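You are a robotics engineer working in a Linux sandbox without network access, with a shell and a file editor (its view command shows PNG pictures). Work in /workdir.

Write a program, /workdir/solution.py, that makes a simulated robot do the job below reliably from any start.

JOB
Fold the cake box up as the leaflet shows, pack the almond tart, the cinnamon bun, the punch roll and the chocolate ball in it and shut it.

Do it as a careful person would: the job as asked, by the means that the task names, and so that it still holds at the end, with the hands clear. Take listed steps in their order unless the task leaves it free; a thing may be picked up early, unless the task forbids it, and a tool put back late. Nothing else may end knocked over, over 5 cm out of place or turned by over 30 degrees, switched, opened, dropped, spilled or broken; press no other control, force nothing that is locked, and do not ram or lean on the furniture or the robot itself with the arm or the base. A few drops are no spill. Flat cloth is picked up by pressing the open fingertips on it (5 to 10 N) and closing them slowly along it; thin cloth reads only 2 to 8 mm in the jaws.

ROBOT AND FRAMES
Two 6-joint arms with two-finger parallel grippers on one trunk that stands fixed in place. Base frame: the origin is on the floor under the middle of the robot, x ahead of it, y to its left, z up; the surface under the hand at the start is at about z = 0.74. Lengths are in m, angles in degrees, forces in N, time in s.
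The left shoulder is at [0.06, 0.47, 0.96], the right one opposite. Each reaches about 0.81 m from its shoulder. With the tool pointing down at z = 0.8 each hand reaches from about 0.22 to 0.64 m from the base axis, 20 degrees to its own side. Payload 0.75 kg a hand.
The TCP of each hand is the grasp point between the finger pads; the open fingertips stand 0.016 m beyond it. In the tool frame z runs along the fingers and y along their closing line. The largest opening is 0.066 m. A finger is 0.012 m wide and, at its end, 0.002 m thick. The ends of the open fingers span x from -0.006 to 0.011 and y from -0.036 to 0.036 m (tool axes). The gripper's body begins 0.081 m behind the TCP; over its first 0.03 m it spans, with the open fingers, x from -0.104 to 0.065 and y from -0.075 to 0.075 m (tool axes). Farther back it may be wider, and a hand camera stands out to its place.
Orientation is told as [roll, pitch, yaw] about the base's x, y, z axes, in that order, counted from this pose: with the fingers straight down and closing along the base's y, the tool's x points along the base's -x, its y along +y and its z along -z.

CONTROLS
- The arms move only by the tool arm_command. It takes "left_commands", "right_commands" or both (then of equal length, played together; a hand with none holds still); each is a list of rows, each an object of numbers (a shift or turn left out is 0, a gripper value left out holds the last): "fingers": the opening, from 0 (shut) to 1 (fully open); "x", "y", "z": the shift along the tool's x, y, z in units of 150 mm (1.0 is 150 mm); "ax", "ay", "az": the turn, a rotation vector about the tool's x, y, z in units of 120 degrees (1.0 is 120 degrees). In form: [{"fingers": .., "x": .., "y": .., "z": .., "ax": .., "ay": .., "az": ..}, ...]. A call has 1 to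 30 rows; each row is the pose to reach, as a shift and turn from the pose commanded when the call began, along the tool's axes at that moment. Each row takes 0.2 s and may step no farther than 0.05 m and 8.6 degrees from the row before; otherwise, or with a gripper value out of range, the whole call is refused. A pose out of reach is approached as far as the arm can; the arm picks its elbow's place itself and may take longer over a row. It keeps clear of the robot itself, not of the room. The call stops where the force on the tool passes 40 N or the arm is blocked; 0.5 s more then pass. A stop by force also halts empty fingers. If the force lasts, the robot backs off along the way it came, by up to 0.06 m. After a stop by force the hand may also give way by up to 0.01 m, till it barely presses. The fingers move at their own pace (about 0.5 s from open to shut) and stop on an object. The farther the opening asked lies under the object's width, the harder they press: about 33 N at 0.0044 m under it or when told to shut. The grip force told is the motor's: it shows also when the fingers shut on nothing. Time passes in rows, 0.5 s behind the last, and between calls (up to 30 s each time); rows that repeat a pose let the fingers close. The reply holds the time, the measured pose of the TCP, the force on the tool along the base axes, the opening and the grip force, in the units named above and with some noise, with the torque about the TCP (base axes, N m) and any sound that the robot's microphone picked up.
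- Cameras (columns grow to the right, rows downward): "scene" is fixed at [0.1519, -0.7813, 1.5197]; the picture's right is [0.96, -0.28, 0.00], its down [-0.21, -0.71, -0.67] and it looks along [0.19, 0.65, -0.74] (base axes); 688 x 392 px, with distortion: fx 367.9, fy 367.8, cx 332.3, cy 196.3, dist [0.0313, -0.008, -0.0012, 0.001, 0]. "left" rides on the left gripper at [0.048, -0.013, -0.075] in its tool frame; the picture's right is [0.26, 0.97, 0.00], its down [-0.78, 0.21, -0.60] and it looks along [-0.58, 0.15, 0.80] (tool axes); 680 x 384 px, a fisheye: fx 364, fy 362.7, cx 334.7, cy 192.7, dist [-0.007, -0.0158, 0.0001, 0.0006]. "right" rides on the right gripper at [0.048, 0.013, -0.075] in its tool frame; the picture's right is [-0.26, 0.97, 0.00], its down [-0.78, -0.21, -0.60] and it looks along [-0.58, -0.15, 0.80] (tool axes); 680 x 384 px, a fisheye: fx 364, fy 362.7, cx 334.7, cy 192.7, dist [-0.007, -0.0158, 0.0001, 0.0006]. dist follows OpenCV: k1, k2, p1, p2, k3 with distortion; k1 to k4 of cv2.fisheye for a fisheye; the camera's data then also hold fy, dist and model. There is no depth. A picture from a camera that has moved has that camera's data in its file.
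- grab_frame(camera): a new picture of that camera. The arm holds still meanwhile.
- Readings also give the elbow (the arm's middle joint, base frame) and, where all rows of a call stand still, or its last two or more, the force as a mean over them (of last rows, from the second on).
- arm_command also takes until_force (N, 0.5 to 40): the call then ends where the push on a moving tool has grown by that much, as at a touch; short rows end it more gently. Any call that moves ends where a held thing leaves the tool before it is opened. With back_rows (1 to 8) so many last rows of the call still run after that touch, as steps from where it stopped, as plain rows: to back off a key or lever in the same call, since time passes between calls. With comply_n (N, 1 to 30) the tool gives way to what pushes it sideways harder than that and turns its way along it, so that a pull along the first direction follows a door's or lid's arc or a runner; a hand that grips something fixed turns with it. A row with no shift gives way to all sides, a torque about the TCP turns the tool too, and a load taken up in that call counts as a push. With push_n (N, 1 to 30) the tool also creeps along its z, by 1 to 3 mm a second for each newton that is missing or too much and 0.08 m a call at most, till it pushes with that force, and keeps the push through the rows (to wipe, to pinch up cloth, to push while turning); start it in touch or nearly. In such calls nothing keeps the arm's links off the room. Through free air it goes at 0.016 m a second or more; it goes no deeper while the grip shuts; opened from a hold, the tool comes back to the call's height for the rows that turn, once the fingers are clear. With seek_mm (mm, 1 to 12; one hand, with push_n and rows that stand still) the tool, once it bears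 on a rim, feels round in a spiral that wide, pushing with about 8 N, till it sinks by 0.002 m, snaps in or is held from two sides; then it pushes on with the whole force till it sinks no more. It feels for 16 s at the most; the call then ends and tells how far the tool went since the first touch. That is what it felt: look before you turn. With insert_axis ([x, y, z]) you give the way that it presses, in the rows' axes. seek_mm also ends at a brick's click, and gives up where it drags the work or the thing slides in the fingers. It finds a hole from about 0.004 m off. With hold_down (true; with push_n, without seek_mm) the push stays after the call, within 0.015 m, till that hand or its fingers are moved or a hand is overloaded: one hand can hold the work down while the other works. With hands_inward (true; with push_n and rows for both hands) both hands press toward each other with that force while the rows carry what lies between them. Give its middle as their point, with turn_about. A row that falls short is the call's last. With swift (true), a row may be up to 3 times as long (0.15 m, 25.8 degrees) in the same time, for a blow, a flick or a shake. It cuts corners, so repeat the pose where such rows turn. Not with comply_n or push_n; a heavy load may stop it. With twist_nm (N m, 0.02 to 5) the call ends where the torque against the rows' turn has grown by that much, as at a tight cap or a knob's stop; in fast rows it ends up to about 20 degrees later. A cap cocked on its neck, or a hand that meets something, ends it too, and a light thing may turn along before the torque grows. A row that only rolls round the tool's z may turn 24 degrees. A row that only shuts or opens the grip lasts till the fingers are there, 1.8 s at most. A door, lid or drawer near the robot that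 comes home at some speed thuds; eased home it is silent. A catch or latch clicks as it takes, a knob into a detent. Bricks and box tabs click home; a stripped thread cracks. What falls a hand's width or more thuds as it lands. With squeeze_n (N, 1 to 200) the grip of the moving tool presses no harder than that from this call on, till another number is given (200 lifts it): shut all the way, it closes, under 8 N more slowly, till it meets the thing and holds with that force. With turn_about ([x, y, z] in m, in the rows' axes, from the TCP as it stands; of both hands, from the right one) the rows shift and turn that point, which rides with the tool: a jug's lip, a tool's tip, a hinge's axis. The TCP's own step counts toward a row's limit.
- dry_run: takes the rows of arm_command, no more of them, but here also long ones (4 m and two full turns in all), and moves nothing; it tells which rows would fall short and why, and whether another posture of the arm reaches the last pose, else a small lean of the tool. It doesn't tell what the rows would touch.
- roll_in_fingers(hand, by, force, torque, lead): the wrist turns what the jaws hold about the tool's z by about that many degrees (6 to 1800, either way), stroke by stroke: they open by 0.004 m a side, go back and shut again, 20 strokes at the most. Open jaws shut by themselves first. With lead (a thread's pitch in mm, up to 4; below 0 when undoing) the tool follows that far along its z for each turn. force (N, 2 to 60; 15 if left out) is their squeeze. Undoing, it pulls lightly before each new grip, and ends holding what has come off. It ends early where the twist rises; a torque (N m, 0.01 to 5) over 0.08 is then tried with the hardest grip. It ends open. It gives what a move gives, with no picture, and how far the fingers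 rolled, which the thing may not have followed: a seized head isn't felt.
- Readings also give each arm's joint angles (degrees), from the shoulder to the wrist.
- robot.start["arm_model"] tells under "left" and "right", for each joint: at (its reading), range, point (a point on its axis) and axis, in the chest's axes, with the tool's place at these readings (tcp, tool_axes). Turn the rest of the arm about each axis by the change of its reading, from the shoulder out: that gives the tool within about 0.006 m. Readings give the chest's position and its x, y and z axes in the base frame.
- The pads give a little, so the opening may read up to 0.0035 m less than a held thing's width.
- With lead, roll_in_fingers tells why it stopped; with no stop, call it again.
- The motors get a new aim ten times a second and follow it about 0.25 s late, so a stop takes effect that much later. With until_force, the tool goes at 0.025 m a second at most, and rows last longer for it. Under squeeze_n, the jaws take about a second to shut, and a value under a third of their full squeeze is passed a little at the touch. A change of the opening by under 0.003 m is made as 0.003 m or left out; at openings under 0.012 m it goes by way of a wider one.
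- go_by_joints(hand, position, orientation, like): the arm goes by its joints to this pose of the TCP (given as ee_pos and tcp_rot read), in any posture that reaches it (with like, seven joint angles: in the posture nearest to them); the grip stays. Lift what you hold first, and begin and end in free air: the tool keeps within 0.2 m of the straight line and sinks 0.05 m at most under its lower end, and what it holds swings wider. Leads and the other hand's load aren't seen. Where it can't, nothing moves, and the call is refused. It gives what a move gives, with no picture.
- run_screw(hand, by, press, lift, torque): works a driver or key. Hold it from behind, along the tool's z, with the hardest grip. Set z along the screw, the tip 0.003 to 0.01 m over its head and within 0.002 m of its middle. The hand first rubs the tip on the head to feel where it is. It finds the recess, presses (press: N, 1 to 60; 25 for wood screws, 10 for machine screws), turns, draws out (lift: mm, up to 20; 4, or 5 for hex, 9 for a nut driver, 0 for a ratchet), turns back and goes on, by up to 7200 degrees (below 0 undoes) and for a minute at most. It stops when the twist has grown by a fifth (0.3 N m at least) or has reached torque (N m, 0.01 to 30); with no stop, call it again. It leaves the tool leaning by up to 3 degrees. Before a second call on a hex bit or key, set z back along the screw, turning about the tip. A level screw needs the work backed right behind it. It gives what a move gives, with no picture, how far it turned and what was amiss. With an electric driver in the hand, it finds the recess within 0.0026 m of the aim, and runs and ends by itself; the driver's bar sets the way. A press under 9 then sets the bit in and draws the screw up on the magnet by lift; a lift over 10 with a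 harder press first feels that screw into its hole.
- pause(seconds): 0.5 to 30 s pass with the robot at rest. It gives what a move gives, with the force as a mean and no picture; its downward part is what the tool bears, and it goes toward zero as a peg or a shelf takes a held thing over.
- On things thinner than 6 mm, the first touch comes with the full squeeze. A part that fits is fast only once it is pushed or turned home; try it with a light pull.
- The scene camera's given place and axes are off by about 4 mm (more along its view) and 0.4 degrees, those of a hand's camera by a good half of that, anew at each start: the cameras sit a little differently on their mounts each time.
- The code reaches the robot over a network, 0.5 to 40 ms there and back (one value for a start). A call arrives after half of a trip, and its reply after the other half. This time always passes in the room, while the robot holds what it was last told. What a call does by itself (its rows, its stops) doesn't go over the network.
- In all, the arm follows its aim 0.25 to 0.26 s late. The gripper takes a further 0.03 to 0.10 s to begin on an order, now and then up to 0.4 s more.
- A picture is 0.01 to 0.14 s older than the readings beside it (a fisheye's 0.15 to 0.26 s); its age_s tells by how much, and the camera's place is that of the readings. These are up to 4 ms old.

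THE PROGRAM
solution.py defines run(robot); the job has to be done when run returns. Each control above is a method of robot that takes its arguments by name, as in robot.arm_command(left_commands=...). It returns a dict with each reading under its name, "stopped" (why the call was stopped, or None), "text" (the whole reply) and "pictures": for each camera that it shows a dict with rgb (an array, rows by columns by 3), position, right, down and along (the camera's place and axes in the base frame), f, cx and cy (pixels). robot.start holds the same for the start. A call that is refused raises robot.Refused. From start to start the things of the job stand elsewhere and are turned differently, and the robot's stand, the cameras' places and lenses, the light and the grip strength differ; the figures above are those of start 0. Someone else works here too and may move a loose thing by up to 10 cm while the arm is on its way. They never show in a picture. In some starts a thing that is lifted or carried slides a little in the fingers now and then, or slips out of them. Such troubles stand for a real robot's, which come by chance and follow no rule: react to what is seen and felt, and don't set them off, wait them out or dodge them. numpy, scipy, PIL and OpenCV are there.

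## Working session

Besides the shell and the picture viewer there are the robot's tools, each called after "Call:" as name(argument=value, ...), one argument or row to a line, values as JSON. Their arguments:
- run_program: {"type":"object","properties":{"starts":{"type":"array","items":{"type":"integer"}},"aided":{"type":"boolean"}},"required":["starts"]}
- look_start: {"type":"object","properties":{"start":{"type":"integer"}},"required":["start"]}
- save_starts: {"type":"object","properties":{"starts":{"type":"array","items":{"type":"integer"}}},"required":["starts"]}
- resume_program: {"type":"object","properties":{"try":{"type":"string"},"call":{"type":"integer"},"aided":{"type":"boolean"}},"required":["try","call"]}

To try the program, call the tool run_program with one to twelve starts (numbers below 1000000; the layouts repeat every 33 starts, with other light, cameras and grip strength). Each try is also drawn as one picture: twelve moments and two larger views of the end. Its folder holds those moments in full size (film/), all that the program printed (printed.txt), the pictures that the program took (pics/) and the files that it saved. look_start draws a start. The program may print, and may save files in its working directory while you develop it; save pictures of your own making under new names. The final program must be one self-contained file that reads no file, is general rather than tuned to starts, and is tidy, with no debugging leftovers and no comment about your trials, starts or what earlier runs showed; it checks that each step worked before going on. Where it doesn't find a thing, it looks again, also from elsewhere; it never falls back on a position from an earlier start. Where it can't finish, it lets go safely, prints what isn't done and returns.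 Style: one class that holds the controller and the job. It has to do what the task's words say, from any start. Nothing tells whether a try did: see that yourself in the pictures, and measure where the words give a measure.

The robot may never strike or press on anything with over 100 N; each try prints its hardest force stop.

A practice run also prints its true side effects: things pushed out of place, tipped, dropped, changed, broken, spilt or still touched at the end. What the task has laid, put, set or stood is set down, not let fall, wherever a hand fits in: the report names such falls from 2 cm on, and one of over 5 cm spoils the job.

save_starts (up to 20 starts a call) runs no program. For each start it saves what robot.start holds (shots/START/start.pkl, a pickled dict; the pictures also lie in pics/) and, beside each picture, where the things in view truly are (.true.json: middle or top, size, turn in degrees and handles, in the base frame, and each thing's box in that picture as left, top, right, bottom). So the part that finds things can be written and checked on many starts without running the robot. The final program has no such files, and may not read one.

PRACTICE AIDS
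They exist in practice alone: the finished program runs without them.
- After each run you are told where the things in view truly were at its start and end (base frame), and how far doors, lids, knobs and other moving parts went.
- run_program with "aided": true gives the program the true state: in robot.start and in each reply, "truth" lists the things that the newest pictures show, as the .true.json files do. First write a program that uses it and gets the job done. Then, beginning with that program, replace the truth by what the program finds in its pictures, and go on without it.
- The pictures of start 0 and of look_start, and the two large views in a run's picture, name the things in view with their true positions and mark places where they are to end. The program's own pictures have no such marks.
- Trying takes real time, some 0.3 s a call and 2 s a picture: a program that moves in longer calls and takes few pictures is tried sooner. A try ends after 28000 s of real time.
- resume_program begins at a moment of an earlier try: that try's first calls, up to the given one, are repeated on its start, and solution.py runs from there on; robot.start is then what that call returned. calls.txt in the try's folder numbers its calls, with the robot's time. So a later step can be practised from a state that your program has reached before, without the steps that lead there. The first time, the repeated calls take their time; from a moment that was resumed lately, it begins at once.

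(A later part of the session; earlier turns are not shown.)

View /workdir/ends.jpg

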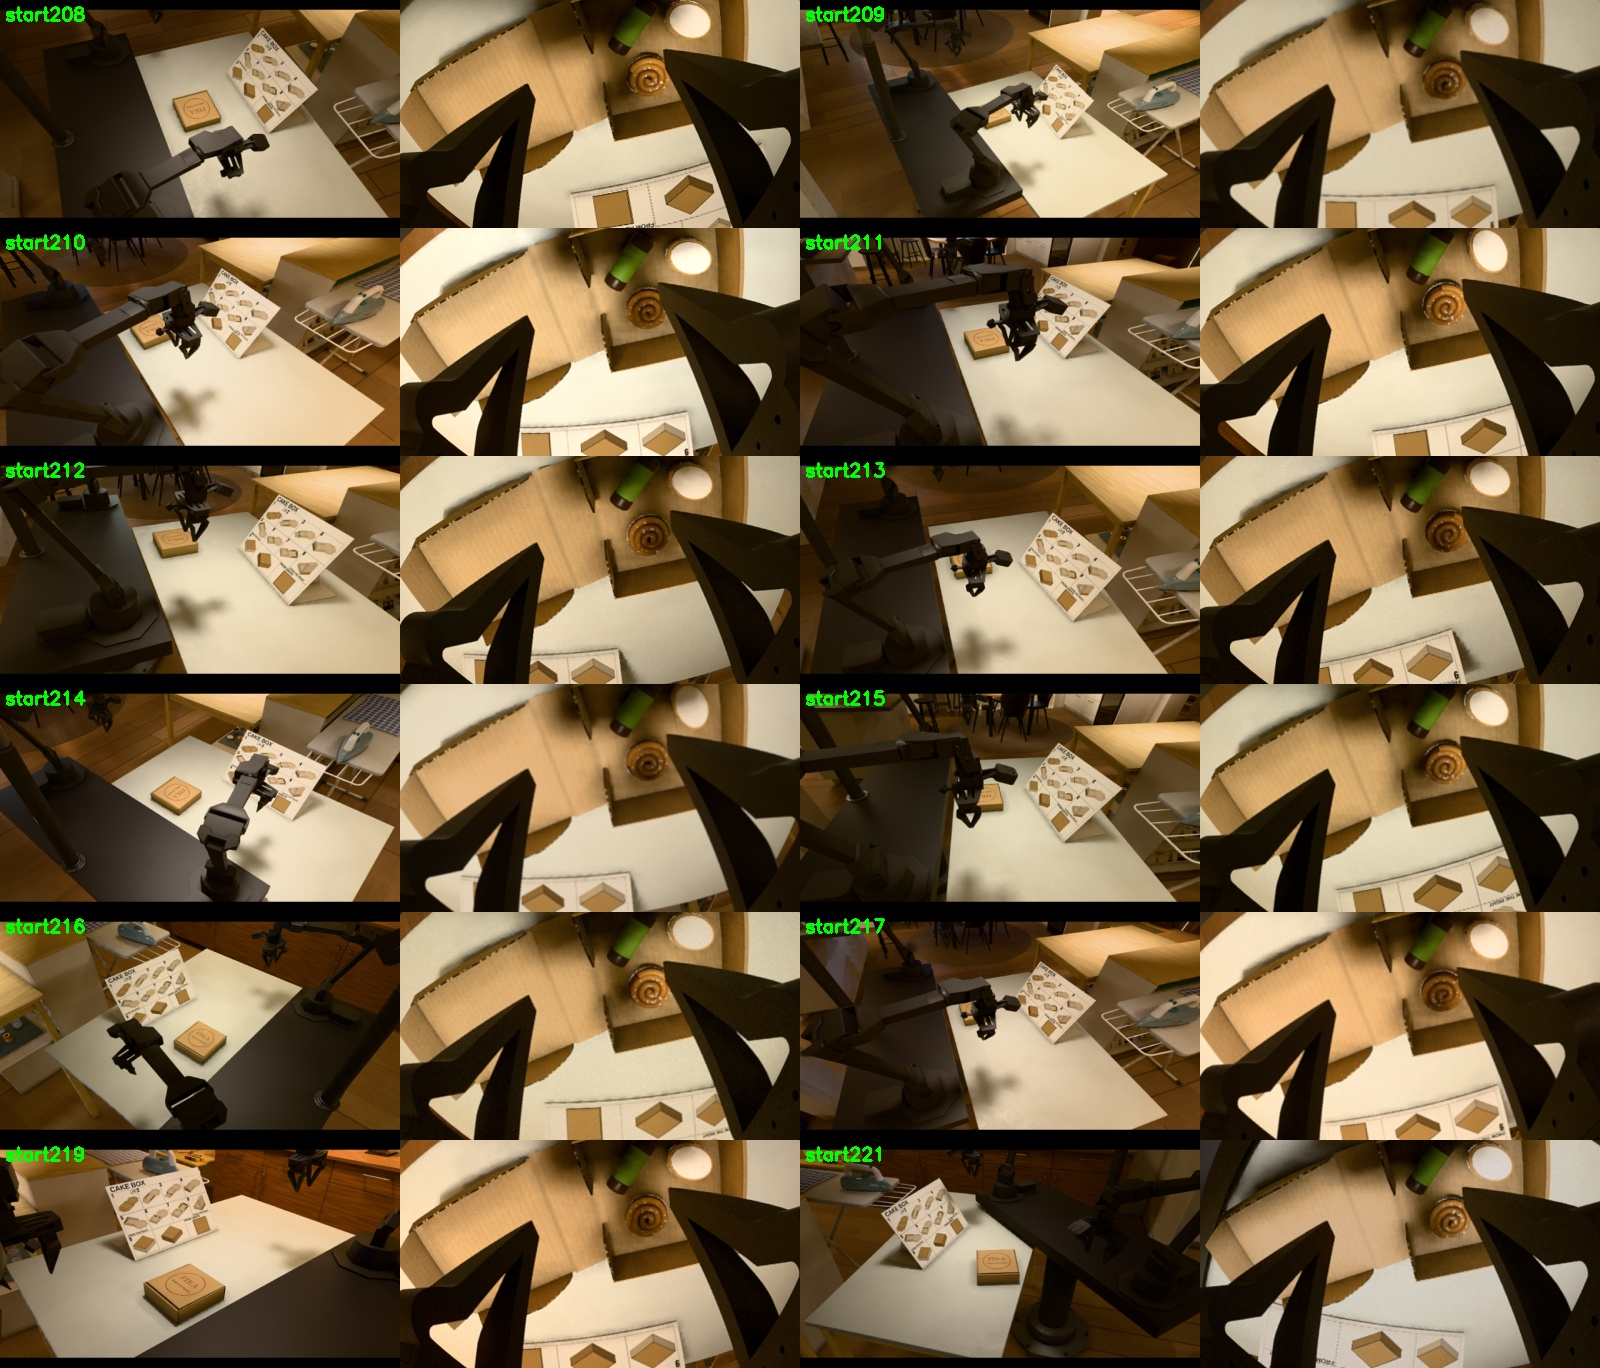

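View /workdir/runs/104_start209/film.png

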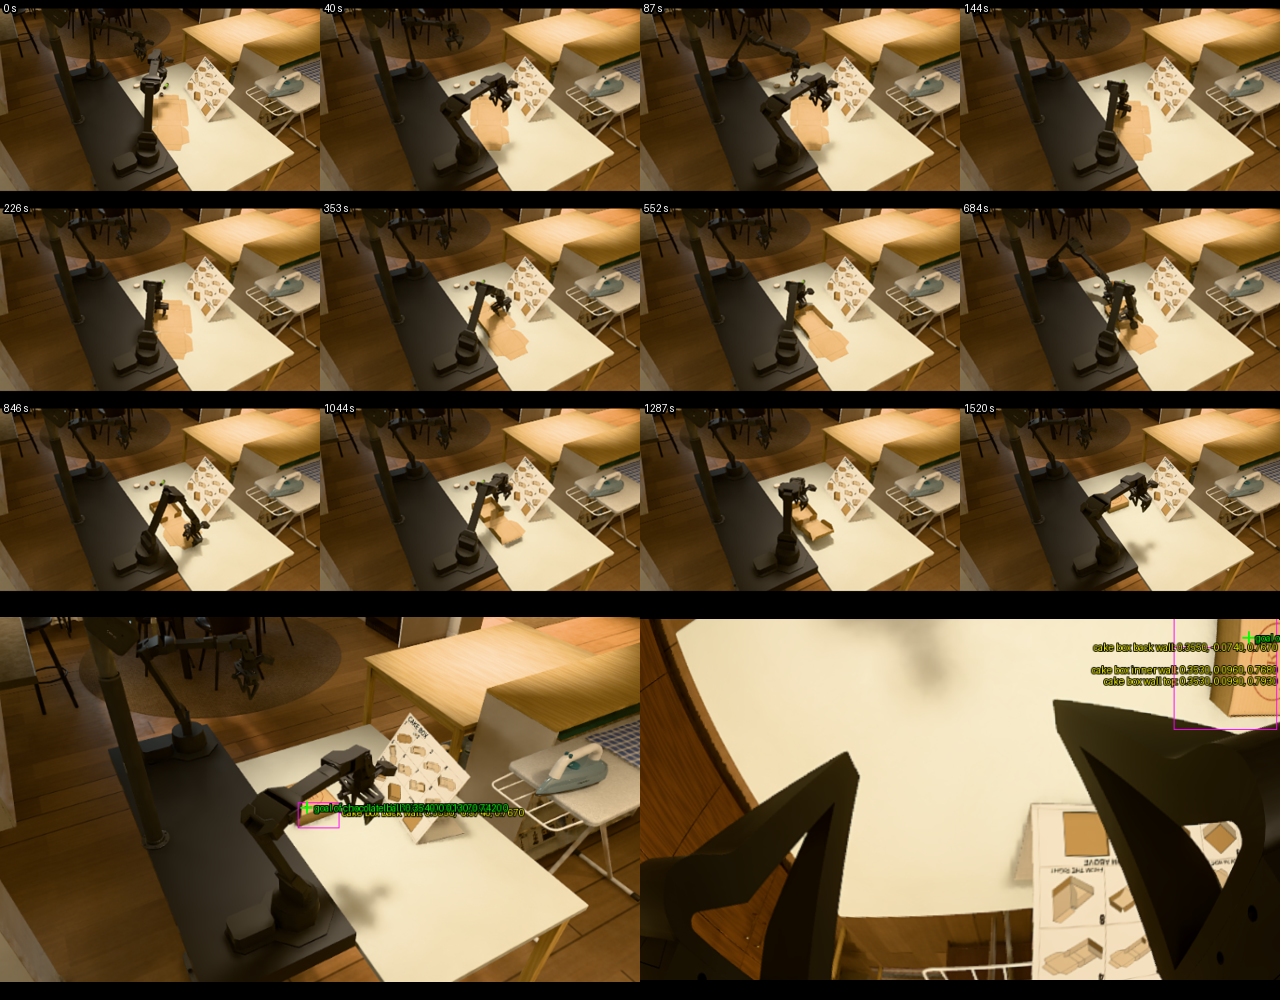

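```bash
cd /workdir && cat > ends2.py <<'E'
import sys,glob,cv2,numpy as np
ims=[]
n=lambda f:int(f.split('/')[-1].split('_')[0])
for d in sorted(glob.glob(f'runs/{int(sys.argv[1]):03d}_*'),key=lambda d:int(d.split('start')[1])):
    last=max(map(n,glob.glob(d+'/pics/*_right.png')))
    L=sorted(glob.glob(d+'/pics/*_left.png'),key=n)
    a=cv2.imread([f for f in L if n(f)<last][-1]);b=cv2.imread(L[-1])
    im=np.hstack([cv2.resize(a[:300,100:560],(368,240),interpolation=cv2.INTER_AREA),b[:240,140:540]])
    cv2.putText(im,d.split('_')[1],(5,20),0,.6,(0,255,0),2);ims.append(im)
if len(ims)%2: ims.append(0*ims[0])
cv2.imwrite('ends2.jpg',np.vstack([np.hstack(ims[i:i+2]) for i in range(0,len(ims),2)]))
E
python3 ends2.py 104; head -5 runs/104_start208/calls.txt; for d in runs/104_*; do echo "$d $(grep -ci 'left the tool' $d/calls.txt) $(grep -ci 'thud' $d/calls.txt) $(grep -ci 'stopped' $d/calls.txt)"; done
```

```text
1 0.1 s grab_frame
2 1.6 s go_by_joints
3 2.6 s go_by_joints
4 3.6 s pause
5 3.7 s grab_frame
runs/104_start208 0 0 0
runs/104_start209 0 0 0
runs/104_start210 0 0 0
runs/104_start211 0 0 0
runs/104_start212 0 0 0
runs/104_start213 0 0 0
runs/104_start214 0 0 0
runs/104_start215 0 0 0
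runs/104_start216 0 0 0
runs/104_start217 0 0 0
runs/104_start219 0 0 0
runs/104_start221 0 0 0
```

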